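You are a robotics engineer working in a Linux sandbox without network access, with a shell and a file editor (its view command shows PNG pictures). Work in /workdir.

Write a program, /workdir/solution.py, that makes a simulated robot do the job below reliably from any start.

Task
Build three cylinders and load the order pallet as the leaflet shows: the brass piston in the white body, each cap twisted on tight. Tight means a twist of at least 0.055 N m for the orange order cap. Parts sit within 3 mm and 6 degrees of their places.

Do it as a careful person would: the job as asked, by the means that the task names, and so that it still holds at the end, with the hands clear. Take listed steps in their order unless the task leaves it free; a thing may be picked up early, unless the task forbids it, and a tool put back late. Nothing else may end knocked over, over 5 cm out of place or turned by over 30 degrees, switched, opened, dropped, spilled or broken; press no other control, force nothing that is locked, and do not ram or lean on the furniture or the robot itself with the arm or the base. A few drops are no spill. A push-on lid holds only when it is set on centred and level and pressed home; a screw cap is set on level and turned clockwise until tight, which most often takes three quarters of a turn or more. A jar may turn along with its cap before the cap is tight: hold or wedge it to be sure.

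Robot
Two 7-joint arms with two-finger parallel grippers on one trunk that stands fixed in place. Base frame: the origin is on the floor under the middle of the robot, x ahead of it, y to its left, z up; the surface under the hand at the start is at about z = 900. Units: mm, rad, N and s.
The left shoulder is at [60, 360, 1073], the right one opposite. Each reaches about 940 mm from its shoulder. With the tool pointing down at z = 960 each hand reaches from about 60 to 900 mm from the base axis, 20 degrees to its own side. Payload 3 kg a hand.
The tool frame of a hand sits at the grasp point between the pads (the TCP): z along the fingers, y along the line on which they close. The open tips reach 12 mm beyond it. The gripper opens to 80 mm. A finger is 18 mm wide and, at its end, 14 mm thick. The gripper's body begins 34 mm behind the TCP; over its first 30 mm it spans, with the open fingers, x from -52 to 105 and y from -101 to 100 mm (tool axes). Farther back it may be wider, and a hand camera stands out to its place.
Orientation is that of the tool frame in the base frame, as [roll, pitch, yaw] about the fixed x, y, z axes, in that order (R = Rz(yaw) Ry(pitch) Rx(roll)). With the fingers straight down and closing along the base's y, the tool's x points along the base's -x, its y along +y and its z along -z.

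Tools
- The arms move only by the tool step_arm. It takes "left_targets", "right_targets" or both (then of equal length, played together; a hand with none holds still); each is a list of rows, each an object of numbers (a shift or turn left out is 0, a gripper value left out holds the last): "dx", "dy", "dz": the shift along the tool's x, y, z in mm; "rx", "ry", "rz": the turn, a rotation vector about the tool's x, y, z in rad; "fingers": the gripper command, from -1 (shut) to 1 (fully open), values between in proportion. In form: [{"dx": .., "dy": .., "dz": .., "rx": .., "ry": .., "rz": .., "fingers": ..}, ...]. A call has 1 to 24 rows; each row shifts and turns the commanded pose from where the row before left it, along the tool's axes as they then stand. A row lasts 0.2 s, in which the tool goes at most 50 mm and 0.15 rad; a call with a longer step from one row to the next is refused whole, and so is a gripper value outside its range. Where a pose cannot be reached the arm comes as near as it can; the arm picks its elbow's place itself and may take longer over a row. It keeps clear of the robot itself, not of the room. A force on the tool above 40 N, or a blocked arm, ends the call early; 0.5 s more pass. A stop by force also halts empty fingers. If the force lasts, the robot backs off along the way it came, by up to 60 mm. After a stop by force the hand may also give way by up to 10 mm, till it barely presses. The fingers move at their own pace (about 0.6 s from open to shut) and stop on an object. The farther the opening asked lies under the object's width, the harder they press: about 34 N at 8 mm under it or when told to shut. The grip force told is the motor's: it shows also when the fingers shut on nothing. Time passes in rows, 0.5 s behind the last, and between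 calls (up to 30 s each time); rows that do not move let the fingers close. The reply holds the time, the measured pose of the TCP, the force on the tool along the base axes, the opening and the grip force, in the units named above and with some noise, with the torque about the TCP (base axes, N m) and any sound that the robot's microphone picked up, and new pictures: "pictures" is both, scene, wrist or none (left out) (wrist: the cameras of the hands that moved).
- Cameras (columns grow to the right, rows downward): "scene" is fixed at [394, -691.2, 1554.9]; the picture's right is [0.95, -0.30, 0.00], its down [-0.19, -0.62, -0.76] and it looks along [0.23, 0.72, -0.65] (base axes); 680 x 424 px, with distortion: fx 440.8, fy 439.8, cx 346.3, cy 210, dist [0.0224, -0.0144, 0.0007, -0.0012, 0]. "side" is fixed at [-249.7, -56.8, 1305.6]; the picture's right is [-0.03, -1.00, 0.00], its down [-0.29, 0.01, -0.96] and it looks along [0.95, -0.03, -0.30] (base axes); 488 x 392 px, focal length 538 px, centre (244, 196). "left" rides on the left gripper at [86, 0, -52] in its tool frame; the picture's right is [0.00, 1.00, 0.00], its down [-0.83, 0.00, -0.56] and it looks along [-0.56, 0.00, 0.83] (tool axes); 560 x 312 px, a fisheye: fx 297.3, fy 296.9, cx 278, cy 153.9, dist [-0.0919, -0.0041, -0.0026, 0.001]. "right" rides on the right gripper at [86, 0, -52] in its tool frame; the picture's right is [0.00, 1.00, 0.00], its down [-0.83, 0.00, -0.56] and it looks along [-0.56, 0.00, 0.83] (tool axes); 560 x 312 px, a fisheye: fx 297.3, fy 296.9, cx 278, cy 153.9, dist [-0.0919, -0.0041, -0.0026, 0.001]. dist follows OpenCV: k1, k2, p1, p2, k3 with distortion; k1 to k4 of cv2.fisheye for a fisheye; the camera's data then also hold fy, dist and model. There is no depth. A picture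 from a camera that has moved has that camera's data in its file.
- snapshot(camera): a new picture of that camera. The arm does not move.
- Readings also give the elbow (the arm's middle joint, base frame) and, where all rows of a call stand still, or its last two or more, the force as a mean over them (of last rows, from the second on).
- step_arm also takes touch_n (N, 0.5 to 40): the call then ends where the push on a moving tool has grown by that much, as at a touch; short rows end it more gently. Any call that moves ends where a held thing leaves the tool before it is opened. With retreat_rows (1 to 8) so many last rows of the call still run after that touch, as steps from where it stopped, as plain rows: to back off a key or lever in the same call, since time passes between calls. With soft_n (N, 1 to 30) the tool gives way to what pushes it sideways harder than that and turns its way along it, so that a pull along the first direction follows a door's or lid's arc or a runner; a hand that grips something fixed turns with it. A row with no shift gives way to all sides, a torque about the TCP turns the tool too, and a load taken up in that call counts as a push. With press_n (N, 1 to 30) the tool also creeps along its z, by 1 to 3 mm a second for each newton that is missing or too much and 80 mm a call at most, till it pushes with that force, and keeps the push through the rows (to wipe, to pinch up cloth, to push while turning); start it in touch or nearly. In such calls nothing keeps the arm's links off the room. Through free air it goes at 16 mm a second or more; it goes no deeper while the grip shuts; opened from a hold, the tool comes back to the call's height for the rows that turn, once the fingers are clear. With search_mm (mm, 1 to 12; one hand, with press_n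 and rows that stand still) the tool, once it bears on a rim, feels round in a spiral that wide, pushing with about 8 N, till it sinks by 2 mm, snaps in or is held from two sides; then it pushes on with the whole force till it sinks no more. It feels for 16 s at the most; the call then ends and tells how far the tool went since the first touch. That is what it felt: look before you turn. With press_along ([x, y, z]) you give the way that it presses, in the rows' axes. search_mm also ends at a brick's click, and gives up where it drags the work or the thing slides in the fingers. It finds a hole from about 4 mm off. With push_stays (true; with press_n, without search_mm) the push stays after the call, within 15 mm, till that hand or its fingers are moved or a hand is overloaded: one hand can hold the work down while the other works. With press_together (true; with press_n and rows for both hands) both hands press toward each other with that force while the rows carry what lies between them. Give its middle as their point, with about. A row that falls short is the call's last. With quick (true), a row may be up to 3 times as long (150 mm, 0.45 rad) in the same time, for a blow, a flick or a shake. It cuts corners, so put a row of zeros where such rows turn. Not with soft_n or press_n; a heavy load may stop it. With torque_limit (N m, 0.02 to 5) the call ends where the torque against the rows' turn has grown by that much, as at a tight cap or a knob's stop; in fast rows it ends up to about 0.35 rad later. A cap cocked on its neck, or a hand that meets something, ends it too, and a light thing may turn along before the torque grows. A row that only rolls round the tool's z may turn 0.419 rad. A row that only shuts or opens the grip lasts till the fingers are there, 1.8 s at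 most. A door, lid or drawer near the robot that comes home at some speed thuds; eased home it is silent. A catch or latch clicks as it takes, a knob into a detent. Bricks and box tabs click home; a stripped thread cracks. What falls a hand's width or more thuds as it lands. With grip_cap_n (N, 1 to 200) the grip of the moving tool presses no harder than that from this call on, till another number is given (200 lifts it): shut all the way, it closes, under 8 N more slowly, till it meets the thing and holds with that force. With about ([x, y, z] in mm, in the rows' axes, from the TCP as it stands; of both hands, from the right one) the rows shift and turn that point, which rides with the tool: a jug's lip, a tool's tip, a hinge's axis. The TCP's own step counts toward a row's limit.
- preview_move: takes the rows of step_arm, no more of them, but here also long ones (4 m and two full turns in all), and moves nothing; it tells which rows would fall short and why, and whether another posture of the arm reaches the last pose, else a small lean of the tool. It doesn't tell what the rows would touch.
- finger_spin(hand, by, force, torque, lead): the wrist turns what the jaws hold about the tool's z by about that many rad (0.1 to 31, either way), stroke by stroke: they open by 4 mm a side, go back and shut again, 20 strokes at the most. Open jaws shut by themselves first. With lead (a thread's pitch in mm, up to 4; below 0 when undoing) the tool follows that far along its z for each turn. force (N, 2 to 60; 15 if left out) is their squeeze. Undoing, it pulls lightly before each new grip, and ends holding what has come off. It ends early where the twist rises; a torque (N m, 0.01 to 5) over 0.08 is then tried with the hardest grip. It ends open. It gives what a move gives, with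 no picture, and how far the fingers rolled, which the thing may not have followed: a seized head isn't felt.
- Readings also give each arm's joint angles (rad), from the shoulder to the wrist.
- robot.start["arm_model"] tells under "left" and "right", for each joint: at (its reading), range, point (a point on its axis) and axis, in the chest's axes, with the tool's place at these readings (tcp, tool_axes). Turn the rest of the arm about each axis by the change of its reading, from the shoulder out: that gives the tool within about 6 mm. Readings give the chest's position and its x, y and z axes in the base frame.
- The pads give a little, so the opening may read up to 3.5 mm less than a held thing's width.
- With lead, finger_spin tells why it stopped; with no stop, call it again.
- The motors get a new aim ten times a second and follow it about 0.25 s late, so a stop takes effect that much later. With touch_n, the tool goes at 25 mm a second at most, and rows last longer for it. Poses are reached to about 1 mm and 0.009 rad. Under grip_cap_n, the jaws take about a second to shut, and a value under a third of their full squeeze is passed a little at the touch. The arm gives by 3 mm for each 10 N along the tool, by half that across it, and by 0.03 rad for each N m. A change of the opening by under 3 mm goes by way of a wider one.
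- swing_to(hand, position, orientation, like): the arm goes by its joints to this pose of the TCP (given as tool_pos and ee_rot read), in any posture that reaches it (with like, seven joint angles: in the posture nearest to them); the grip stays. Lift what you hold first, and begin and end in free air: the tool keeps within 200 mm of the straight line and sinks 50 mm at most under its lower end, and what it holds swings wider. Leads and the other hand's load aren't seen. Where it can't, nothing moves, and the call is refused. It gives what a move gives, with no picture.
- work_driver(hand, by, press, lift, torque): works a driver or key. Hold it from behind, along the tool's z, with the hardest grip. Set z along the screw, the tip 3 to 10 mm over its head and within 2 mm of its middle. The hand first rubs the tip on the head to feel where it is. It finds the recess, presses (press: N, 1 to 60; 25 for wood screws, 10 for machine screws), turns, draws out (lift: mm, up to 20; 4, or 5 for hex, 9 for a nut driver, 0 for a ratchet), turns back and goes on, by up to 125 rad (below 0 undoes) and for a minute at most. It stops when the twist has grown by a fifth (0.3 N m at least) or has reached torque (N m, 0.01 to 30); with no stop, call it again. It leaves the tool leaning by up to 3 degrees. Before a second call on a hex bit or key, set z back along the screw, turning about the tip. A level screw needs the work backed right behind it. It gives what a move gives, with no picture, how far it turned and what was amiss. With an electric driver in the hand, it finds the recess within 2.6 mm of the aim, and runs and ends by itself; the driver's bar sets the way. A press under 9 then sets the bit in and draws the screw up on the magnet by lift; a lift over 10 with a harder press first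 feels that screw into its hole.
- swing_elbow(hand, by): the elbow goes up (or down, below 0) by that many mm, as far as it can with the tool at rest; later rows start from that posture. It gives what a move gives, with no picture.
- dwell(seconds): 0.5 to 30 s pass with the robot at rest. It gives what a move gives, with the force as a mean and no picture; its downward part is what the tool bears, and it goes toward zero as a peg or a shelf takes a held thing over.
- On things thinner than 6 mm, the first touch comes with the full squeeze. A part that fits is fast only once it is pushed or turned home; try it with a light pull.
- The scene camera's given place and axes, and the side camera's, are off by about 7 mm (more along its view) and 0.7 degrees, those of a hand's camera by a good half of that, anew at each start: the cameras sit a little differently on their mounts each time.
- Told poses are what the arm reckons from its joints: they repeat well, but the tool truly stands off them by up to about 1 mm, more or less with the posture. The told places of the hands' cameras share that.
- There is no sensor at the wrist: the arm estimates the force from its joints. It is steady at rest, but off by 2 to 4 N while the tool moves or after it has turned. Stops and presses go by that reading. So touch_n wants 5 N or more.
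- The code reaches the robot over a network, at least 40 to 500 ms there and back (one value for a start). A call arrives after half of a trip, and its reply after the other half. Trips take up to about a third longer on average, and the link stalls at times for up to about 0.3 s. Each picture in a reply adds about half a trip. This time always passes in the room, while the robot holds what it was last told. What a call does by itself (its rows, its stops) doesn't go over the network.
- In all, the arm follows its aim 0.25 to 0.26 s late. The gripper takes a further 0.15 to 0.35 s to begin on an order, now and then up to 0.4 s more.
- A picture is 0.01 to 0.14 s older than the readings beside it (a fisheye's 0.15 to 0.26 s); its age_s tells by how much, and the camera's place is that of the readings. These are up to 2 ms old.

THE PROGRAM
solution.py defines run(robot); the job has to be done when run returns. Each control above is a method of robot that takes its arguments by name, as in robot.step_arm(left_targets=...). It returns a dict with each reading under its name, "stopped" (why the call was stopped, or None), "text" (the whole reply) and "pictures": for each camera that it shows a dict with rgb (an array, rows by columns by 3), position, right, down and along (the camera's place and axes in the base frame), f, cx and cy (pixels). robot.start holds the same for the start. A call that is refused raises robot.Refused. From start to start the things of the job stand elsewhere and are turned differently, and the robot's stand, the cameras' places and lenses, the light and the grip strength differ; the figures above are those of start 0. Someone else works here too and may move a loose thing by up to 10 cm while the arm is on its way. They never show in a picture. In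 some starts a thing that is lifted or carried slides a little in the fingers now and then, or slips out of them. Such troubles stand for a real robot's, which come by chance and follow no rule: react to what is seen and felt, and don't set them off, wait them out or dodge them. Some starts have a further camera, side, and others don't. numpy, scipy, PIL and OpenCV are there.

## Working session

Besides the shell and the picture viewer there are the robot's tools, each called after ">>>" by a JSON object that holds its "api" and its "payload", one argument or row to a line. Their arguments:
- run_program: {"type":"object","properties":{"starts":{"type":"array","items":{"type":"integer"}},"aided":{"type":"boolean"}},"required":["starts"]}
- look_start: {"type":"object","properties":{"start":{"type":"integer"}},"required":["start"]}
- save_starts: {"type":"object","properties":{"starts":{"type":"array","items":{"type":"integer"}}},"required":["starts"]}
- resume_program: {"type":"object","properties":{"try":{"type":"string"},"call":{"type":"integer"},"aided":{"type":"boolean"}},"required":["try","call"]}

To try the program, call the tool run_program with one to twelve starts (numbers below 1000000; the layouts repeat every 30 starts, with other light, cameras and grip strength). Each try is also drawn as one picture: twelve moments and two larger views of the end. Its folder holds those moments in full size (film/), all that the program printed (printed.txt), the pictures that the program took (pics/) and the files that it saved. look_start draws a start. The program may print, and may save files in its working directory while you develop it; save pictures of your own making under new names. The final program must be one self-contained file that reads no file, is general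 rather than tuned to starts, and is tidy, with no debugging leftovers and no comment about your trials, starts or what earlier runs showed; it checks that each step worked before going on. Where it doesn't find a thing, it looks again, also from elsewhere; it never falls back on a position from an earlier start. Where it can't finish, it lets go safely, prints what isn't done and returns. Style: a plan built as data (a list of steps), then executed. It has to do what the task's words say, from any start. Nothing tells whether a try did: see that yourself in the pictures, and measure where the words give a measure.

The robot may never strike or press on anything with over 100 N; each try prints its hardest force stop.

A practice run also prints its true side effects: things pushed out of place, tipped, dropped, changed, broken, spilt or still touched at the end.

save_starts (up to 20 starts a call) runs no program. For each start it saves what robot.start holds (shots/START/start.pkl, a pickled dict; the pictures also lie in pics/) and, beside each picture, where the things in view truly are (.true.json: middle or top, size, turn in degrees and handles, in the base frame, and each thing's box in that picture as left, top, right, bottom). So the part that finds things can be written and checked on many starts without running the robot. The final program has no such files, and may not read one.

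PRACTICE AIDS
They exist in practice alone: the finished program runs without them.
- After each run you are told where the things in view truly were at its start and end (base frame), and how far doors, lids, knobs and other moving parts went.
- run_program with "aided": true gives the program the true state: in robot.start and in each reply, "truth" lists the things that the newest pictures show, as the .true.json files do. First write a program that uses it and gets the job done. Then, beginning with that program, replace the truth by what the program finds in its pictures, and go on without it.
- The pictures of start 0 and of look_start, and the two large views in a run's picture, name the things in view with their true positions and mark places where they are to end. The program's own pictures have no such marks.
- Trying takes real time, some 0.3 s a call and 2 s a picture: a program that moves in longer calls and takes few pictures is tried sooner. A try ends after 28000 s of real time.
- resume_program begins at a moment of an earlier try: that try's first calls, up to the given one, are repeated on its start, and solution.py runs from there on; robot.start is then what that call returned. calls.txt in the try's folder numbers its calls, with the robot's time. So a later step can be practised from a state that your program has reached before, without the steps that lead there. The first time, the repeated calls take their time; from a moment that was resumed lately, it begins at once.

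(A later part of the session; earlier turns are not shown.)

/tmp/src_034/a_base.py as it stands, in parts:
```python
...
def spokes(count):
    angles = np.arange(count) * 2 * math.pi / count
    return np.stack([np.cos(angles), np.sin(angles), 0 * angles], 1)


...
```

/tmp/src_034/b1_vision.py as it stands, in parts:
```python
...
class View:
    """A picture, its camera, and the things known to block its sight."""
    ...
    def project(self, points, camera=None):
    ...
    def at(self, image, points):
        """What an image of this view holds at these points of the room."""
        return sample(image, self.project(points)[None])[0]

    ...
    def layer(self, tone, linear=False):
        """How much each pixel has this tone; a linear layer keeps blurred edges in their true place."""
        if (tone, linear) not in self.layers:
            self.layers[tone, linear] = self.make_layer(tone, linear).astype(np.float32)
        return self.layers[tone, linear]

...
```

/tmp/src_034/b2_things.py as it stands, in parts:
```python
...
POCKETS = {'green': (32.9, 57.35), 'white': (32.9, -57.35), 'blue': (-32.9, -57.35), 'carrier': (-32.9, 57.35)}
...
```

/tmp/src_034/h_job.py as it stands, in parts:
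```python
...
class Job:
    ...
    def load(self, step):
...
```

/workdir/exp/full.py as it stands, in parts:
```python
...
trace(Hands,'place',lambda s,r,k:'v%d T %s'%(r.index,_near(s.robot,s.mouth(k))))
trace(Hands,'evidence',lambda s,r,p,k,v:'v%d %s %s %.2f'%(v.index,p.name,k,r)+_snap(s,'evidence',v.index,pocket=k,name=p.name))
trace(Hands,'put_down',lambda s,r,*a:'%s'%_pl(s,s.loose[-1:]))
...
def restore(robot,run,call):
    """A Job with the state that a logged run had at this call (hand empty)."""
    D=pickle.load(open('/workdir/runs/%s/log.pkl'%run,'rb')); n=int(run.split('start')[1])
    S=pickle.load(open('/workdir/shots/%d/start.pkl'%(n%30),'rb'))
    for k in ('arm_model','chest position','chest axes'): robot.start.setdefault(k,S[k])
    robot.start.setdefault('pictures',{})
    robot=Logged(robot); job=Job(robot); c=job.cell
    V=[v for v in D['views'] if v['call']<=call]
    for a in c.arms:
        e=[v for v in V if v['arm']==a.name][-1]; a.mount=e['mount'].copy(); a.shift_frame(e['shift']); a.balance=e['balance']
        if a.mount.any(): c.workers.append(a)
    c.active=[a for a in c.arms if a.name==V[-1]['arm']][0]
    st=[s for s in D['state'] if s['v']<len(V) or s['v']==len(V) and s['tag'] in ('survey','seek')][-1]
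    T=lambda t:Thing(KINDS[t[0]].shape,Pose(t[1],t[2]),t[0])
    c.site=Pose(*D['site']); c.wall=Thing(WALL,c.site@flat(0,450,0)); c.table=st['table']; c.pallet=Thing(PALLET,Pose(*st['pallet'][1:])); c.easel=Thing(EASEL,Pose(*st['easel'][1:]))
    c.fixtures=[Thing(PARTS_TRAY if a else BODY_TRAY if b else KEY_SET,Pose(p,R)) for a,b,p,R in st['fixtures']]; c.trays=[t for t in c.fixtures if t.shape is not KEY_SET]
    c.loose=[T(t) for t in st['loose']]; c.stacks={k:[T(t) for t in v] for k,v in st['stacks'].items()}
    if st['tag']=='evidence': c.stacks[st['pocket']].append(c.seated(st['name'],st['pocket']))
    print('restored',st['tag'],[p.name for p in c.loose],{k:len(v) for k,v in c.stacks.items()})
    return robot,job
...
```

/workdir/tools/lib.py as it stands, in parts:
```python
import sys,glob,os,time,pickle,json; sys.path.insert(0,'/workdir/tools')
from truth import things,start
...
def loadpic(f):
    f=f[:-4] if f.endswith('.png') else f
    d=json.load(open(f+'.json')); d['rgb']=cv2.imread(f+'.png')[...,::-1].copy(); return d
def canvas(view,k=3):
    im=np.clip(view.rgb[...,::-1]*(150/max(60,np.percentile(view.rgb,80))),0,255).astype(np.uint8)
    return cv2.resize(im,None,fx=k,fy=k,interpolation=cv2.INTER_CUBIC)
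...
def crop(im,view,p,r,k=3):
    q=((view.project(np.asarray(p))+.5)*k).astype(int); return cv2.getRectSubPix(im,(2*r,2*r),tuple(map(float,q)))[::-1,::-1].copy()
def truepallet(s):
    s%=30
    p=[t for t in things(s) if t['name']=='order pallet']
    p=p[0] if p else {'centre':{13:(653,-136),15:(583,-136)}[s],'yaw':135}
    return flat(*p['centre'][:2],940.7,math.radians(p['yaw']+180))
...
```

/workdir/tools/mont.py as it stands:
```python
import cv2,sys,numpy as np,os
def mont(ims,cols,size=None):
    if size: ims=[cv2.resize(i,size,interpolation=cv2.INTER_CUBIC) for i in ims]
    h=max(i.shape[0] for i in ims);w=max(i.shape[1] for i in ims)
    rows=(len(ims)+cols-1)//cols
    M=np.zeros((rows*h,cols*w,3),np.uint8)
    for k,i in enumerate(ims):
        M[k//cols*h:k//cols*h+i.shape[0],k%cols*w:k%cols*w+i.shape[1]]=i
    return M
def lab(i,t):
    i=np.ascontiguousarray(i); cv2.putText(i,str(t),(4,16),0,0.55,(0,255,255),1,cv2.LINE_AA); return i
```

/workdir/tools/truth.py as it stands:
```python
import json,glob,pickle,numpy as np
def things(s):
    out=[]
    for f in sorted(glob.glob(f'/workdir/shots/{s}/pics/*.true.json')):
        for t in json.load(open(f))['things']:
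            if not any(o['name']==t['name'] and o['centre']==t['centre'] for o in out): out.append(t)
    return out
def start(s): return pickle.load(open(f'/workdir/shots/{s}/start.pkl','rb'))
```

View /tmp/a.png

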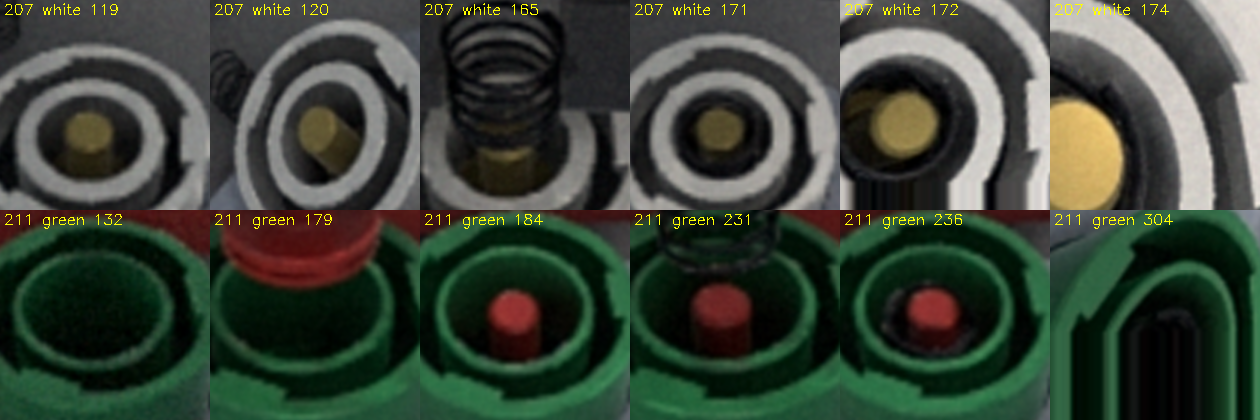

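>>> {"api": "run_program", "payload": {
  "starts": [212,213,214,215,216,217,218,219,220,221,222,223],
  "aided": false
}}

```text
start 212: the program ran to its end; ended at 639 s after 316 calls; force stops 0; side effects: none; picture: runs/035_start212/film.png
truly, at the start (base frame, mm): green order body middle [476.0, 767.0, 912.0], turned 123.0 degrees; red order piston middle [477.0, 232.0, 910.0], turned 152.0 degrees; black order spring middle [263.0, 384.0, 907.0], turned 97.0 degrees; white order body middle [326.0, 760.0, 911.0], turned -103.0 degrees; brass order piston middle [435.0, 187.0, 914.0], turned -102.0 degrees; black order spring middle [473.0, 301.0, 907.0], turned 166.0 degrees; blue order body middle [401.0, 640.0, 916.0], turned 164.0 degrees; red order piston middle [265.0, 466.0, 910.0], turned 158.0 degrees; black order spring middle [262.0, 317.0, 907.0], turned 153.0 degrees; data carrier middle [328.0, 665.0, 913.0], turned -90.0 degrees; orange order cap middle [322.0, 326.0, 908.0], turned 90.0 degrees; orange order cap middle [347.0, 263.0, 908.0], turned 4.0 degrees; orange order cap middle [537.0, 215.0, 904.0], turned 125.0 degrees; order pallet middle [358.0, 466.0, 920.0], turned -180.0 degrees; hex key set middle [475.0, 520.0, 914.0], turned -90.0 degrees; order body tray middle [368.0, 634.0, 904.0], turned -90.0 degrees
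truly, at the end (base frame, mm): green order body middle [394.0, 526.0, 947.0], turned 73.0 degrees; red order piston middle [326.0, 412.0, 948.0], turned 67.0 degrees; black order spring middle [326.0, 413.0, 949.0], turned 57.0 degrees; white order body middle [392.0, 411.0, 946.0], turned -170.0 degrees; brass order piston middle [392.0, 410.0, 948.0], turned -174.0 degrees; black order spring middle [393.0, 411.0, 949.0], turned 99.0 degrees; blue order body middle [326.0, 412.0, 947.0], turned 94.0 degrees; red order piston middle [394.0, 525.0, 948.0], turned 114.0 degrees; black order spring middle [394.0, 525.0, 949.0], turned 74.0 degrees; data carrier middle [327.0, 526.0, 944.0], turned -90.0 degrees; orange order cap middle [394.0, 526.0, 960.0], turned 64.0 degrees; orange order cap middle [326.0, 412.0, 960.0], turned -88.0 degrees; orange order cap middle [392.0, 411.0, 957.0], turned 83.0 degrees; order pallet middle [360.0, 468.0, 920.0], turned 180.0 degrees; order leaflet middle [591.0, 500.0, 1033.0], turned -90.0 degrees; hex key set middle [475.0, 520.0, 914.0], turned -90.0 degrees
done

start 213: the program ran to its end; ended at 628 s after 301 calls; force stops 0; side effects: none; picture: runs/035_start213/film.png
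truly, at the start (base frame, mm): green order body middle [378.0, 501.0, 916.0], turned -90.0 degrees; red order piston middle [530.0, 86.0, 910.0], turned 173.0 degrees; black order spring middle [518.0, 233.0, 907.0], turned 158.0 degrees; white order body middle [478.0, 659.0, 911.0], turned 168.0 degrees; brass order piston middle [317.0, 391.0, 910.0], turned 69.0 degrees; black order spring middle [437.0, 215.0, 911.0], turned 97.0 degrees; blue order body middle [458.0, 501.0, 916.0], turned -10.0 degrees; red order piston middle [315.0, 131.0, 910.0], turned -81.0 degrees; black order spring middle [314.0, 84.0, 907.0], turned 132.0 degrees; data carrier middle [399.0, 683.0, 909.0], turned -24.0 degrees; orange order cap middle [464.0, 102.0, 908.0], turned 125.0 degrees; orange order cap middle [369.0, 212.0, 908.0], turned 14.0 degrees; orange order cap middle [372.0, 94.0, 908.0], turned 90.0 degrees; order parts tray middle [418.0, 160.0, 904.0], turned -90.0 degrees; order pallet middle [408.0, 366.0, 920.0], turned -180.0 degrees; order body tray middle [418.0, 534.0, 904.0], turned -90.0 degrees
truly, at the end (base frame, mm): green order body middle [446.0, 422.0, 947.0], turned -129.0 degrees; red order piston middle [378.0, 308.0, 948.0], turned 108.0 degrees; black order spring middle [379.0, 308.0, 949.0], turned 91.0 degrees; white order body middle [444.0, 307.0, 946.0], turned 98.0 degrees; brass order piston middle [444.0, 306.0, 948.0], turned -6.0 degrees; black order spring middle [444.0, 306.0, 949.0], turned 63.0 degrees; blue order body middle [378.0, 308.0, 947.0], turned -123.0 degrees; red order piston middle [446.0, 423.0, 948.0], turned -160.0 degrees; black order spring middle [447.0, 424.0, 949.0], turned 51.0 degrees; data carrier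 middle [381.0, 423.0, 944.0], turned -25.0 degrees; orange order cap middle [378.0, 308.0, 960.0], turned -9.0 degrees; orange order cap middle [444.0, 307.0, 957.0], turned -84.0 degrees; orange order cap middle [446.0, 422.0, 960.0], turned -29.0 degrees; order pallet middle [413.0, 365.0, 920.0], turned 179.0 degrees; hex key set middle [525.0, 420.0, 914.0], turned -90.0 degrees; order leaflet middle [646.0, 424.0, 1033.0], turned -89.0 degrees
setback, load the cap (white pocket): the cap is not where it was seen
done

start 214: the program ran to its end; ended at 1049 s after 377 calls; force stops 0; side effects: none; picture: runs/035_start214/film.png
truly, at the start (base frame, mm): green order body middle [692.0, 87.0, 916.0], turned -135.0 degrees; red order piston middle [492.0, -185.0, 914.0], turned 157.0 degrees; black order spring middle [817.0, 22.0, 907.0], turned 164.0 degrees; white order body middle [814.0, 212.0, 911.0], turned -102.0 degrees; brass order piston middle [393.0, -144.0, 910.0], turned -32.0 degrees; black order spring middle [505.0, -16.0, 907.0], turned -121.0 degrees; blue order body middle [749.0, 30.0, 916.0], turned -55.0 degrees; red order piston middle [498.0, -231.0, 914.0], turned 125.0 degrees; black order spring middle [553.0, 56.0, 907.0], turned -172.0 degrees; data carrier middle [738.0, 132.0, 913.0], turned -135.0 degrees; orange order cap middle [565.0, -321.0, 904.0], turned 56.0 degrees; orange order cap middle [447.0, -150.0, 908.0], turned 45.0 degrees; orange order cap middle [400.0, -197.0, 908.0], turned 45.0 degrees; order leaflet middle [807.0, -170.0, 1033.0], turned -135.0 degrees; hex key set middle [739.0, -74.0, 914.0], turned -135.0 degrees; order pallet middle [618.0, -30.0, 920.0], turned 135.0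 degrees
truly, at the end (base frame, mm): green order body middle [684.0, -12.0, 947.0], turned 110.0 degrees; red order piston middle [555.0, -48.0, 948.0], turned 87.0 degrees; white order body middle [603.0, -94.0, 946.0], turned -171.0 degrees; brass order piston middle [602.0, -95.0, 948.0], turned -101.0 degrees; black order spring middle [602.0, -95.0, 949.0], turned -169.0 degrees; blue order body middle [555.0, -48.0, 947.0], turned -154.0 degrees; red order piston middle [684.0, -12.0, 948.0], turned 59.0 degrees; black order spring middle [556.0, -47.0, 949.0], turned 120.0 degrees; data carrier middle [637.0, 34.0, 944.0], turned -135.0 degrees; orange order cap middle [684.0, -12.0, 960.0], turned -96.0 degrees; orange order cap middle [555.0, -48.0, 960.0], turned -60.0 degrees; orange order cap middle [603.0, -94.0, 957.0], turned -62.0 degrees; order parts tray middle [479.0, -183.0, 904.0], turned -135.0 degrees
setback, load the cap (white pocket): stopped in row 24 (right hand): the held thing left the tool; the commanded pose is now the measured one
done

start 215: the program ran to its end; ended at 782 s after 348 calls; force stops 0; side effects: none; picture: runs/035_start215/film.png
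truly, at the start (base frame, mm): green order body middle [657.0, 52.0, 916.0], turned -135.0 degrees; red order piston middle [569.0, -361.0, 910.0], turned -105.0 degrees; black order spring middle [578.0, 67.0, 907.0], turned 115.0 degrees; white order body middle [719.0, 190.0, 911.0], turned -53.0 degrees; brass order piston middle [307.0, -222.0, 910.0], turned -131.0 degrees; black order spring middle [567.0, -231.0, 907.0], turned 84.0 degrees; blue order body middle [791.0, 147.0, 912.0], turned 168.0 degrees; red order piston middle [437.0, -298.0, 914.0], turned -135.0 degrees; black order spring middle [485.0, -339.0, 907.0], turned 80.0 degrees; data carrier middle [719.0, 23.0, 913.0], turned -76.0 degrees; orange order cap middle [494.0, -171.0, 908.0], turned 152.0 degrees; orange order cap middle [412.0, -185.0, 908.0], turned 45.0 degrees; orange order cap middle [365.0, -232.0, 908.0], turned 45.0 degrees; order leaflet middle [774.0, -209.0, 1033.0], turned -134.0 degrees; order parts tray middle [444.0, -218.0, 904.0], turned -135.0 degrees; order pallet middle [583.0, -65.0, 920.0], turned 135.0 degrees
truly, at the end (base frame, mm): green order body middle [650.0, -44.0, 947.0], turned -148.0 degrees; red order piston middle [651.0, -43.0, 948.0], turned 123.0 degrees; black order spring middle [522.0, -78.0, 949.0], turned 50.0 degrees; white order body middle [568.0, -124.0, 946.0], turned -122.0 degrees; brass order piston middle [568.0, -124.0, 948.0], turned 158.0 degrees; black order spring middle [652.0, -43.0, 949.0], turned 26.0 degrees; blue order body middle [521.0, -77.0, 947.0], turned 103.0 degrees; red order piston middle [521.0, -78.0, 948.0], turned 152.0 degrees; black order spring middle [569.0, -125.0, 949.0], turned 9.0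 degrees; data carrier middle [603.0, 3.0, 944.0], turned -106.0 degrees; orange order cap middle [521.0, -77.0, 960.0], turned -24.0 degrees; orange order cap middle [568.0, -124.0, 957.0], turned -58.0 degrees; orange order cap middle [650.0, -44.0, 960.0], turned -49.0 degrees; order parts tray middle [445.0, -217.0, 904.0], turned -135.0 degrees
setback, load the cap (white pocket): the cap is not where it was seen
done

start 216: the program ran to its end; ended at 805 s after 334 calls; force stops 0; side effects: none; picture: runs/035_start216/film.png
truly, at the start (base frame, mm): green order body middle [622.0, 16.0, 916.0], turned -135.0 degrees; red order piston middle [513.0, -398.0, 910.0], turned 105.0 degrees; black order spring middle [485.0, -27.0, 907.0], turned -138.0 degrees; white order body middle [832.0, 51.0, 911.0], turned -115.0 degrees; brass order piston middle [530.0, 13.0, 910.0], turned 118.0 degrees; black order spring middle [429.0, -90.0, 907.0], turned -144.0 degrees; blue order body middle [699.0, -26.0, 916.0], turned -141.0 degrees; red order piston middle [411.0, -275.0, 914.0], turned -104.0 degrees; black order spring middle [351.0, -321.0, 911.0], turned -46.0 degrees; data carrier middle [736.0, 133.0, 909.0], turned 111.0 degrees; orange order cap middle [423.0, -174.0, 908.0], turned 45.0 degrees; orange order cap middle [376.0, -221.0, 908.0], turned 45.0 degrees; orange order cap middle [481.0, -251.0, 908.0], turned -137.0 degrees; order leaflet middle [748.0, -234.0, 1033.0], turned -135.0 degrees; order pallet middle [547.0, -101.0, 920.0], turned 135.0 degrees; hex key set middle [668.0, -145.0, 914.0], turned -135.0 degrees
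truly, at the end (base frame, mm): green order body middle [612.0, -82.0, 947.0], turned -158.0 degrees; red order piston middle [612.0, -82.0, 948.0], turned 97.0 degrees; black order spring middle [482.0, -116.0, 949.0], turned 161.0 degrees; white order body middle [530.0, -164.0, 946.0], turned 66.0 degrees; brass order piston middle [530.0, -164.0, 948.0], turned 59.0 degrees; black order spring middle [529.0, -164.0, 949.0], turned -9.0 degrees; blue order body middle [483.0, -117.0, 947.0], turned 159.0 degrees; red order piston middle [483.0, -117.0, 948.0], turned -163.0 degrees; black order spring middle [613.0, -81.0, 949.0], turned -112.0 degrees; data carrier middle [565.0, -36.0, 944.0], turned 111.0 degrees; orange order cap middle [612.0, -82.0, 960.0], turned -89.0 degrees; orange order cap middle [483.0, -117.0, 960.0], turned -51.0 degrees; orange order cap middle [530.0, -164.0, 957.0], turned 142.0 degrees; order parts tray middle [407.0, -255.0, 904.0], turned -135.0 degrees
done

start 217: the program ran to its end; ended at 784 s after 364 calls; force stops 0; side effects: none; picture: runs/035_start217/film.png
truly, at the start (base frame, mm): green order body middle [728.0, 51.0, 916.0], turned -135.0 degrees; red order piston middle [596.0, -380.0, 910.0], turned 164.0 degrees; black order spring middle [654.0, 71.0, 907.0], turned -71.0 degrees; white order body middle [802.0, 172.0, 911.0], turned -103.0 degrees; brass order piston middle [663.0, -187.0, 910.0], turned -171.0 degrees; black order spring middle [445.0, -138.0, 907.0], turned 45.0 degrees; blue order body middle [706.0, 112.0, 912.0], turned 149.0 degrees; red order piston middle [373.0, -209.0, 910.0], turned 47.0 degrees; black order spring middle [593.0, 1.0, 907.0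], turned -122.0 degrees; data carrier middle [936.0, 83.0, 909.0], turned 126.0 degrees; orange order cap middle [561.0, -161.0, 908.0], turned -12.0 degrees; orange order cap middle [482.0, -185.0, 908.0], turned 45.0 degrees; orange order cap middle [523.0, -249.0, 908.0], turned 80.0 degrees; order parts tray middle [515.0, -218.0, 904.0], turned -135.0 degrees; order pallet middle [653.0, -65.0, 920.0], turned 135.0 degrees; order leaflet middle [847.0, -209.0, 1033.0], turned -136.0 degrees
truly, at the end (base frame, mm): green order body middle [719.0, -45.0, 947.0], turned -157.0 degrees; red order piston middle [719.0, -44.0, 948.0], turned -104.0 degrees; black order spring middle [637.0, -124.0, 949.0], turned -141.0 degrees; white order body middle [636.0, -124.0, 946.0], turned -142.0 degrees; brass order piston middle [636.0, -125.0, 948.0], turned 105.0 degrees; blue order body middle [589.0, -77.0, 947.0], turned 51.0 degrees; red order piston middle [589.0, -77.0, 948.0], turned -44.0 degrees; black order spring middle [590.0, -77.0, 949.0], turned 144.0 degrees; data carrier middle [673.0, 2.0, 944.0], turned 151.0 degrees; orange order cap middle [719.0, -45.0, 960.0], turned 156.0 degrees; orange order cap middle [636.0, -124.0, 957.0], turned -58.0 degrees; orange order cap middle [589.0, -77.0, 960.0], turned -54.0 degrees; order parts tray middle [515.0, -218.0, 904.0], turned -135.0 degrees
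setback, load the spring (green pocket): the spring has slid in the fingers
done

start 218: the program ran to its end; ended at 706 s after 294 calls; force stops 0; side effects: none; picture: runs/035_start218/film.png
truly, at the start (base frame, mm): green order body middle [378.0, 501.0, 916.0], turned -90.0 degrees; red order piston middle [315.0, 395.0, 910.0], turned -73.0 degrees; black order spring middle [358.0, 222.0, 911.0], turned 34.0 degrees; white order body middle [497.0, 643.0, 911.0], turned 105.0 degrees; brass order piston middle [539.0, 111.0, 910.0], turned 24.0 degrees; black order spring middle [658.0, 116.0, 907.0], turned 14.0 degrees; blue order body middle [458.0, 501.0, 916.0], turned -10.0 degrees; red order piston middle [512.0, 336.0, 910.0], turned -8.0 degrees; black order spring middle [331.0, 165.0, 907.0], turned 137.0 degrees; data carrier middle [409.0, 690.0, 909.0], turned 43.0 degrees; orange order cap middle [444.0, 130.0, 908.0], turned 124.0 degrees; orange order cap middle [503.0, 276.0, 906.0], turned 176.0 degrees; orange order cap middle [369.0, 112.0, 908.0], turned 39.0 degrees; order pallet middle [408.0, 366.0, 920.0], turned -180.0 degrees; order parts tray middle [418.0, 160.0, 904.0], turned -90.0 degrees; order body tray middle [418.0, 534.0, 904.0], turned -90.0 degrees
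truly, at the end (base frame, mm): green order body middle [440.0, 421.0, 947.0], turned -113.0 degrees; red order piston middle [439.0, 422.0, 948.0], turned -141.0 degrees; white order body middle [439.0, 307.0, 946.0], turned 23.0 degrees; brass order piston middle [440.0, 308.0, 948.0], turned -27.0 degrees; black order spring middle [374.0, 308.0, 949.0], turned -2.0 degrees; blue order body middle [373.0, 307.0, 947.0], turned -118.0 degrees; red order piston middle [373.0, 308.0, 948.0], turned -59.0 degrees; data carrier middle [373.0, 422.0, 944.0], turned 43.0 degrees; orange order cap middle [373.0, 307.0, 960.0], turned 24.0 degrees; orange order cap middle [440.0, 421.0, 960.0], turned 73.0 degrees; orange order cap middle [439.0, 307.0, 957.0], turned -64.0 degrees; order pallet middle [407.0, 365.0, 920.0], turned 180.0 degrees; hex key set middle [525.0, 420.0, 914.0], turned -90.0 degrees; order leaflet middle [641.0, 400.0, 1033.0], turned -90.0 degrees; order body tray middle [418.0, 534.0, 904.0], turned -90.0 degrees; order parts tray middle [418.0, 160.0, 904.0], turned -90.0 degrees
done

start 219: the program ran to its end; ended at 1057 s after 426 calls; force stops 0; side effects: none; picture: runs/035_start219/film.png
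truly, at the start (base frame, mm): green order body middle [763.0, 158.0, 916.0], turned -135.0 degrees; red order piston middle [674.0, -315.0, 910.0], turned -125.0 degrees; black order spring middle [510.0, -13.0, 907.0], turned -146.0 degrees; white order body middle [723.0, -69.0, 911.0], turned 128.0 degrees; brass order piston middle [573.0, -168.0, 914.0], turned -59.0 degrees; black order spring middle [515.0, -98.0, 911.0], turned 86.0 degrees; blue order body middle [820.0, 101.0, 916.0], turned -55.0 degrees; red order piston middle [406.0, -105.0, 910.0], turned 54.0 degrees; black order spring middle [605.0, -283.0, 907.0], turned -59.0 degrees; data carrier middle [883.0, 263.0, 909.0], turned 63.0 degrees; orange order cap middle [564.0, -33.0, 908.0], turned 45.0 degrees; orange order cap middle [649.0, -215.0, 904.0], turned -159.0 degrees; orange order cap middle [471.0, -126.0, 908.0], turned 45.0 degrees; order parts tray middle [550.0, -112.0, 904.0], turned -135.0 degrees; order pallet middle [689.0, 41.0, 920.0], turned 135.0 degrees; order body tray middle [815.0, 153.0, 904.0], turned -135.0 degrees
truly, at the end (base frame, mm): green order body middle [762.0, 58.0, 947.0], turned -115.0 degrees; black order spring middle [761.0, 59.0, 949.0], turned 149.0 degrees; white order body middle [677.0, -20.0, 946.0], turned 41.0 degrees; brass order piston middle [678.0, -20.0, 948.0], turned -105.0 degrees; black order spring middle [677.0, -20.0, 949.0], turned -1.0 degrees; blue order body middle [631.0, 28.0, 947.0], turned 20.0 degrees; red order piston middle [631.0, 28.0, 948.0], turned 3.0 degrees; data carrier middle [716.0, 107.0, 944.0], turned -162.0 degrees; orange order cap middle [677.0, -20.0, 957.0], turned -80.0 degrees; orange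 order cap middle [631.0, 28.0, 960.0], turned -97.0 degrees; orange order cap middle [762.0, 58.0, 960.0], turned -51.0 degrees
setback, load the green body (green pocket): the green body is not where it was seen
setback, load the spring (blue pocket): the spring does not go in
setback, load the spring (white pocket): the spring does not go in
done

start 220: the program ran to its end; ended at 785 s after 378 calls; force stops 0; side effects: none; picture: runs/035_start220/film.png
truly, at the start (base frame, mm): green order body middle [445.0, 548.0, 916.0], turned 144.0 degrees; red order piston middle [502.0, 295.0, 910.0], turned -167.0 degrees; black order spring middle [515.0, 175.0, 907.0], turned -154.0 degrees; white order body middle [473.0, 645.0, 911.0], turned 52.0 degrees; brass order piston middle [366.0, 72.0, 914.0], turned 139.0 degrees; black order spring middle [530.0, 97.0, 907.0], turned -55.0 degrees; blue order body middle [376.0, 639.0, 912.0], turned 34.0 degrees; red order piston middle [471.0, 245.0, 914.0], turned -76.0 degrees; black order spring middle [312.0, 303.0, 907.0], turned 139.0 degrees; data carrier middle [378.0, 565.0, 913.0], turned -90.0 degrees; orange order cap middle [372.0, 226.0, 908.0], turned 90.0 degrees; orange order cap middle [324.0, 144.0, 907.0], turned 166.0 degrees; orange order cap middle [623.0, 121.0, 904.0], turned -125.0 degrees; order pallet middle [408.0, 366.0, 920.0], turned -180.0 degrees; order body tray middle [418.0, 534.0, 904.0], turned -90.0 degrees; hex key set middle [525.0, 420.0, 914.0], turned -90.0 degrees
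truly, at the end (base frame, mm): green order body middle [446.0, 425.0, 947.0], turned 90.0 degrees; red order piston middle [377.0, 312.0, 948.0], turned 116.0 degrees; black order spring middle [443.0, 309.0, 949.0], turned 145.0 degrees; white order body middle [443.0, 310.0, 946.0], turned -38.0 degrees; brass order piston middle [443.0, 310.0, 948.0], turned 80.0 degrees; black order spring middle [377.0, 312.0, 949.0], turned -119.0 degrees; blue order body middle [377.0, 312.0, 947.0], turned -74.0 degrees; red order piston middle [446.0, 425.0, 948.0], turned -77.0 degrees; black order spring middle [446.0, 425.0, 949.0], turned -129.0 degrees; data carrier middle [379.0, 426.0, 944.0], turned -90.0 degrees; orange order cap middle [446.0, 425.0, 960.0], turned -45.0 degrees; orange order cap middle [377.0, 312.0, 960.0], turned 68.0 degrees; orange order cap middle [443.0, 310.0, 957.0], turned -43.0 degrees; order pallet middle [411.0, 368.0, 920.0], turned 179.0 degrees; hex key set middle [525.0, 420.0, 914.0], turned -90.0 degrees; order leaflet middle [641.0, 400.0, 1033.0], turned -90.0 degrees
setback, load the cap (white pocket): the cap has turned in the fingers
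done

start 221: the program ran to its end; ended at 905 s after 384 calls; force stops 0; side effects: none; picture: runs/035_start221/film.png
truly, at the start (base frame, mm): green order body middle [636.0, 67.0, 916.0], turned -110.0 degrees; red order piston middle [427.0, -91.0, 910.0], turned -72.0 degrees; black order spring middle [555.0, -251.0, 907.0], turned 9.0 degrees; white order body middle [822.0, 150.0, 911.0], turned -69.0 degrees; brass order piston middle [558.0, -398.0, 910.0], turned 100.0 degrees; black order spring middle [338.0, -173.0, 907.0], turned -104.0 degrees; blue order body middle [730.0, 175.0, 912.0], turned -40.0 degrees; red order piston middle [501.0, -253.0, 914.0], turned 32.0 degrees; black order spring middle [610.0, -170.0, 907.0], turned 135.0 degrees; data carrier middle [698.0, 29.0, 913.0], turned -35.0 degrees; orange order cap middle [458.0, -139.0, 908.0], turned 45.0 degrees; orange order cap middle [439.0, -217.0, 908.0], turned -168.0 degrees; orange order cap middle [365.0, -232.0, 908.0], turned 45.0 degrees; order parts tray middle [444.0, -218.0, 904.0], turned -135.0 degrees; order pallet middle [583.0, -65.0, 920.0], turned 135.0 degrees; order leaflet middle [769.0, -225.0, 1033.0], turned -135.0 degrees
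truly, at the end (base frame, mm): green order body middle [649.0, -44.0, 947.0], turned -146.0 degrees; red order piston middle [648.0, -44.0, 948.0], turned -141.0 degrees; black order spring middle [521.0, -77.0, 949.0], turned -52.0 degrees; white order body middle [567.0, -125.0, 946.0], turned 17.0 degrees; brass order piston middle [567.0, -124.0, 948.0], turned -53.0 degrees; black order spring middle [649.0, -43.0, 949.0], turned -171.0 degrees; blue order body middle [520.0, -78.0, 947.0], turned -71.0 degrees; red order piston middle [520.0, -77.0, 948.0], turned -28.0 degrees; data carrier middle [602.0, 3.0, 944.0], turned -95.0 degrees; orange order cap middle [567.0, -125.0, 957.0], turned -83.0 degrees; orange order cap middle [520.0, -78.0, 960.0], turned 98.0 degrees; orange order cap middle [649.0, -44.0, 960.0], turned -58.0 degrees; order parts tray middle [444.0, -218.0, 904.0], turned -135.0 degrees
done

start 222: the program ran to its end; ended at 793 s after 325 calls; force stops 0; side effects: none; picture: runs/035_start222/film.png
truly, at the start (base frame, mm): green order body middle [724.0, 136.0, 916.0], turned -138.0 degrees; red order piston middle [467.0, -207.0, 914.0], turned 127.0 degrees; black order spring middle [551.0, -284.0, 907.0], turned 110.0 degrees; white order body middle [897.0, 127.0, 911.0], turned -1.0 degrees; brass order piston middle [679.0, -113.0, 910.0], turned -142.0 degrees; black order spring middle [440.0, -96.0, 907.0], turned 8.0 degrees; blue order body middle [760.0, 91.0, 916.0], turned 55.0 degrees; red order piston middle [483.0, -36.0, 910.0], turned -116.0 degrees; black order spring middle [603.0, -237.0, 907.0], turned -5.0 degrees; data carrier middle [859.0, 213.0, 909.0], turned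 -157.0 degrees; orange order cap middle [529.0, -68.0, 908.0], turned 45.0 degrees; orange order cap middle [592.0, -138.0, 908.0], turned 50.0 degrees; orange order cap middle [425.0, -166.0, 908.0], turned -25.0 degrees; order parts tray middle [515.0, -147.0, 904.0], turned -135.0 degrees; order pallet middle [653.0, 6.0, 920.0], turned 135.0 degrees; order leaflet middle [842.0, -135.0, 1033.0], turned -135.0 degrees
truly, at the end (base frame, mm): green order body middle [714.0, 22.0, 947.0], turned -177.0 degrees; red order piston middle [714.0, 23.0, 948.0], turned 60.0 degrees; black order spring middle [587.0, -12.0, 949.0], turned 43.0 degrees; white order body middle [634.0, -59.0, 946.0], turned 175.0 degrees; brass order piston middle [635.0, -59.0, 948.0], turned 153.0 degrees; black order spring middle [715.0, 23.0, 949.0], turned -61.0 degrees; blue order body middle [587.0, -12.0, 947.0], turned 33.0 degrees; red order piston middle [587.0, -12.0, 948.0], turned 173.0 degrees; black order spring middle [635.0, -59.0, 949.0], turned -100.0 degrees; data carrier middle [668.0, 68.0, 944.0], turned -38.0 degrees; orange order cap middle [714.0, 22.0, 960.0], turned -89.0 degrees; orange order cap middle [634.0, -59.0, 957.0], turned -36.0 degrees; orange order cap middle [587.0, -12.0, 960.0], turned -128.0 degrees; order parts tray middle [515.0, -147.0, 904.0], turned -135.0 degrees
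done

start 223: the program ran to its end; ended at 975 s after 397 calls; force stops 0; side effects: none; picture: runs/035_start223/film.png
truly, at the start (base frame, mm): green order body middle [728.0, -19.0, 916.0], turned -135.0 degrees; red order piston middle [639.0, -14.0, 910.0], turned -61.0 degrees; black order spring middle [641.0, -302.0, 907.0], turned 106.0 degrees; white order body middle [807.0, -28.0, 915.0], turned 151.0 degrees; brass order piston middle [498.0, -326.0, 914.0], turned 122.0 degrees; black order spring middle [435.0, -218.0, 907.0], turned -97.0 degrees; blue order body middle [813.0, 125.0, 912.0], turned 97.0 degrees; red order piston middle [491.0, -245.0, 914.0], turned -124.0 degrees; black order spring middle [535.0, -291.0, 911.0], turned 62.0 degrees; data carrier middle [773.0, 26.0, 913.0], turned -135.0 degrees; orange order cap middle [563.0, -433.0, 904.0], turned -137.0 degrees; orange order cap middle [554.0, -229.0, 908.0], turned -69.0 degrees; orange order cap middle [436.0, -303.0, 908.0], turned 45.0 degrees; order leaflet middle [842.0, -276.0, 1033.0], turned -135.0 degrees; order pallet middle [653.0, -136.0, 920.0], turned 135.0 degrees; order parts tray middle [515.0, -289.0, 904.0], turned -135.0 degrees
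truly, at the end (base frame, mm): green order body middle [717.0, -118.0, 947.0], turned -41.0 degrees; red order piston middle [588.0, -152.0, 948.0], turned -134.0 degrees; black order spring middle [716.0, -117.0, 949.0], turned 39.0 degrees; white order body middle [636.0, -199.0, 946.0], turned -37.0 degrees; brass order piston middle [637.0, -200.0, 948.0], turned 39.0 degrees; black order spring middle [637.0, -199.0, 949.0], turned 149.0 degrees; blue order body middle [589.0, -152.0, 947.0], turned -172.0 degrees; red order piston middle [717.0, -118.0, 948.0], turned -167.0 degrees; black order spring middle [587.0, -151.0, 949.0], turned 2.0 degrees; data carrier middle [672.0, -72.0, 944.0], turned -136.0 degrees; orange order cap middle [589.0, -152.0, 960.0], turned 98.0 degrees; orange order cap middle [636.0, -199.0, 957.0], turned 83.0 degrees; orange order cap middle [717.0, -118.0, 960.0], turned -56.0 degrees; order parts tray middle [515.0, -289.0, 904.0], turned -135.0 degrees
setback, load the green body (green pocket): stopped in row 7 (right hand): the held thing left the tool; the commanded pose is now the measured one
setback, load the green body (green pocket): the green body is not where it was seen
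setback, load the brass piston (white pocket): the brass piston has slid in the fingers
setback, load the spring (white pocket): stopped in row 8 (right hand): the held thing left the tool; the commanded pose is now the measured one
done
```

```bash
cd /workdir; cat > tools/bores.py <<'E'
import sys; sys.path.insert(0,'/workdir/tools')
from lib import *
# bores.py RUN:colour ... -> the last steep close views of a body before its cap goes on
rows=[]
for a in sys.argv[1:]:
    run,k=a.split(':'); s=int(run.split('start')[1])
    fs=sorted(glob.glob(f'/workdir/runs/{run}/pics/*_left.png')+glob.glob(f'/workdir/runs/{run}/pics/*_right.png'))
    p=truepallet(s)([*POCKETS[k],16]); keep=[]
    for f in fs:
        v=View(loadpic(f)); q=v.project(p[None])[0]; w=v.camera.p-p; d=np.linalg.norm(w)
        if 110<d<175 and w[2]/d>0.68 and 170<q[0]<390 and 50<q[1]<262 and v.at(v.layer('orange'),p+spokes(8)*10).mean()<0.1: keep.append((f,v))
    row=[]
    for f,v in keep[-3:]:
        im=crop(canvas(v,3),v,p,105); cv2.putText(im,'%d %s %s'%(s,k,f.split('/')[-1][:3]),(3,14),0,0.5,(0,255,255),1); row.append(im)
    row+=[np.zeros((210,210,3),np.uint8)]*(3-len(row)); rows.append(np.hstack(row))
if len(rows)%2: rows.append(0*rows[0])
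cv2.imwrite('/tmp/a.png',np.vstack([np.hstack(rows[i:i+2]) for i in range(0,len(rows),2)]))
E
python3 tools/bores.py 035_start214:green 035_start217:green 035_start218:white 035_start218:green 035_start219:green 035_start219:blue 035_start219:white 035_start221:white
```

```text
(no output)
```

View /tmp/a.png

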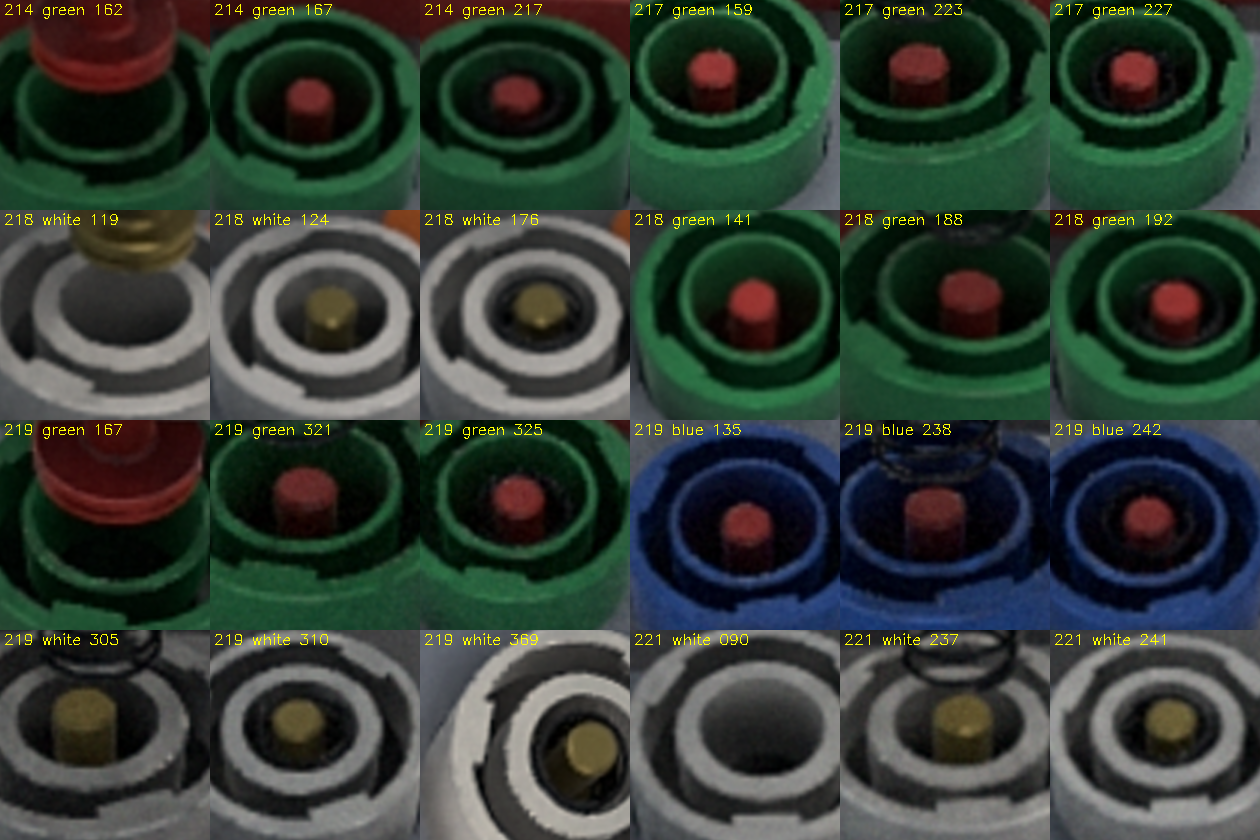

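```bash
cd /workdir; cat > /tmp/t5.py <<'E'
import sys; sys.path.insert(0,'/workdir/tools')
from lib import *
fs=sorted(glob.glob('/workdir/runs/035_start219/pics/*_left.png')+glob.glob('/workdir/runs/035_start219/pics/*_right.png'))
ims=[]
for f in fs:
    n=int(f.split('/')[-1][:3])
    if 174<n<300:
        v=View(loadpic(f)); im=canvas(v,3)
        x,y=278*3,195*3
        c=im[y-130:y+130,x-105:x+105][::-1,::-1].copy()
        d=json.load(open(f[:-4]+'.json'))
        cv2.putText(c,'%s z%.0f'%(f.split('/')[-1][:5],d['position'][2]),(3,14),0,0.5,(0,255,255),1); ims.append(c)
print(len(ims))
ims=ims[:35]; ims+=[0*ims[0]]*(-len(ims)%7)
cv2.imwrite('/tmp/a.png',np.vstack([np.hstack(ims[i:i+7]) for i in range(0,len(ims),7)]))
E
python3 /tmp/t5.py
```

```text
37
```

View /tmp/a.png

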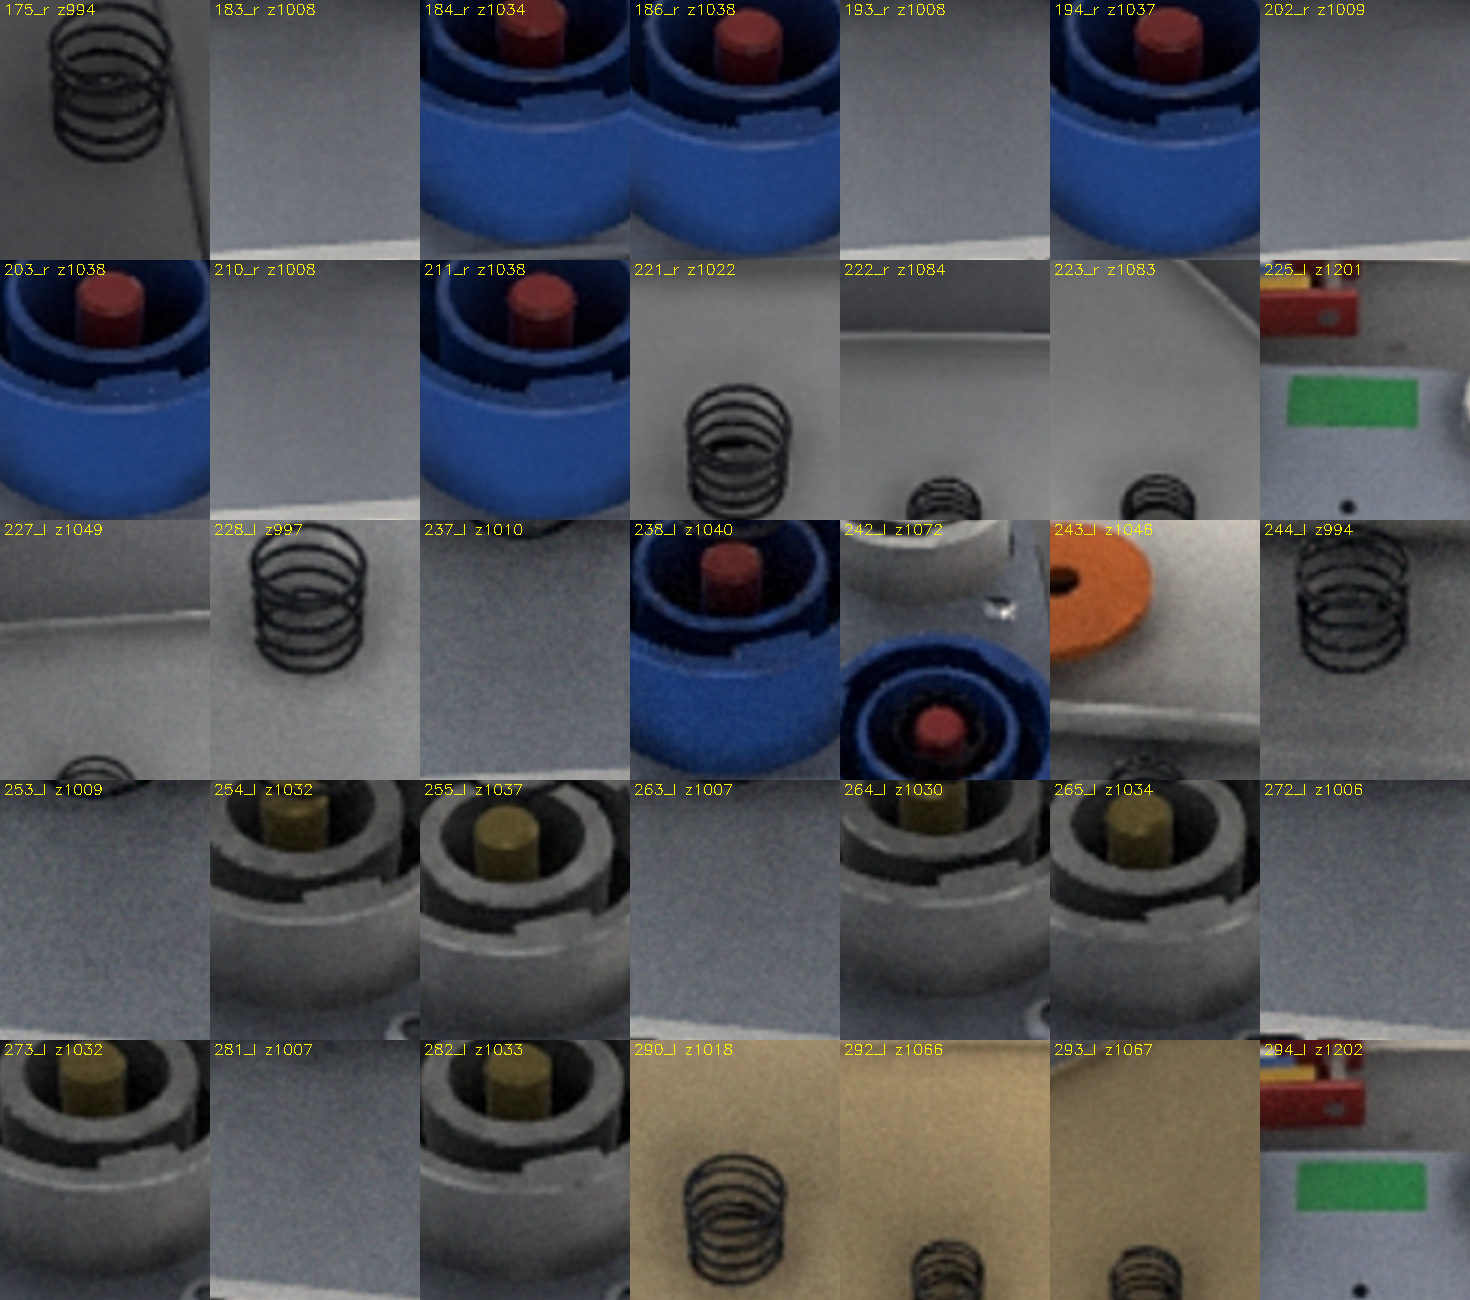

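```bash
cd /workdir; cat > /tmp/t5.py <<'E'
import sys; sys.path.insert(0,'/workdir/tools')
from lib import *
ims=[]
for n in (183,184,193,210,237,238,253,254,263,281,304,305):
    f=glob.glob('/workdir/runs/035_start219/pics/%03d_*.png'%n)
    if not f: ims.append(np.zeros((330,240,3),np.uint8)); continue
    f=f[0]; v=View(loadpic(f)); im=canvas(v,3)
    x,y=278*3,250*3
    c=im[y-165:y+165,x-120:x+120][::-1,::-1].copy()
    cv2.putText(c,f.split('/')[-1][:5],(3,14),0,0.5,(0,255,255),1); ims.append(c)
cv2.imwrite('/tmp/a.png',np.vstack([np.hstack(ims[i:i+6]) for i in range(0,len(ims),6)]))
E
python3 /tmp/t5.py
```

```text
(no output)
```

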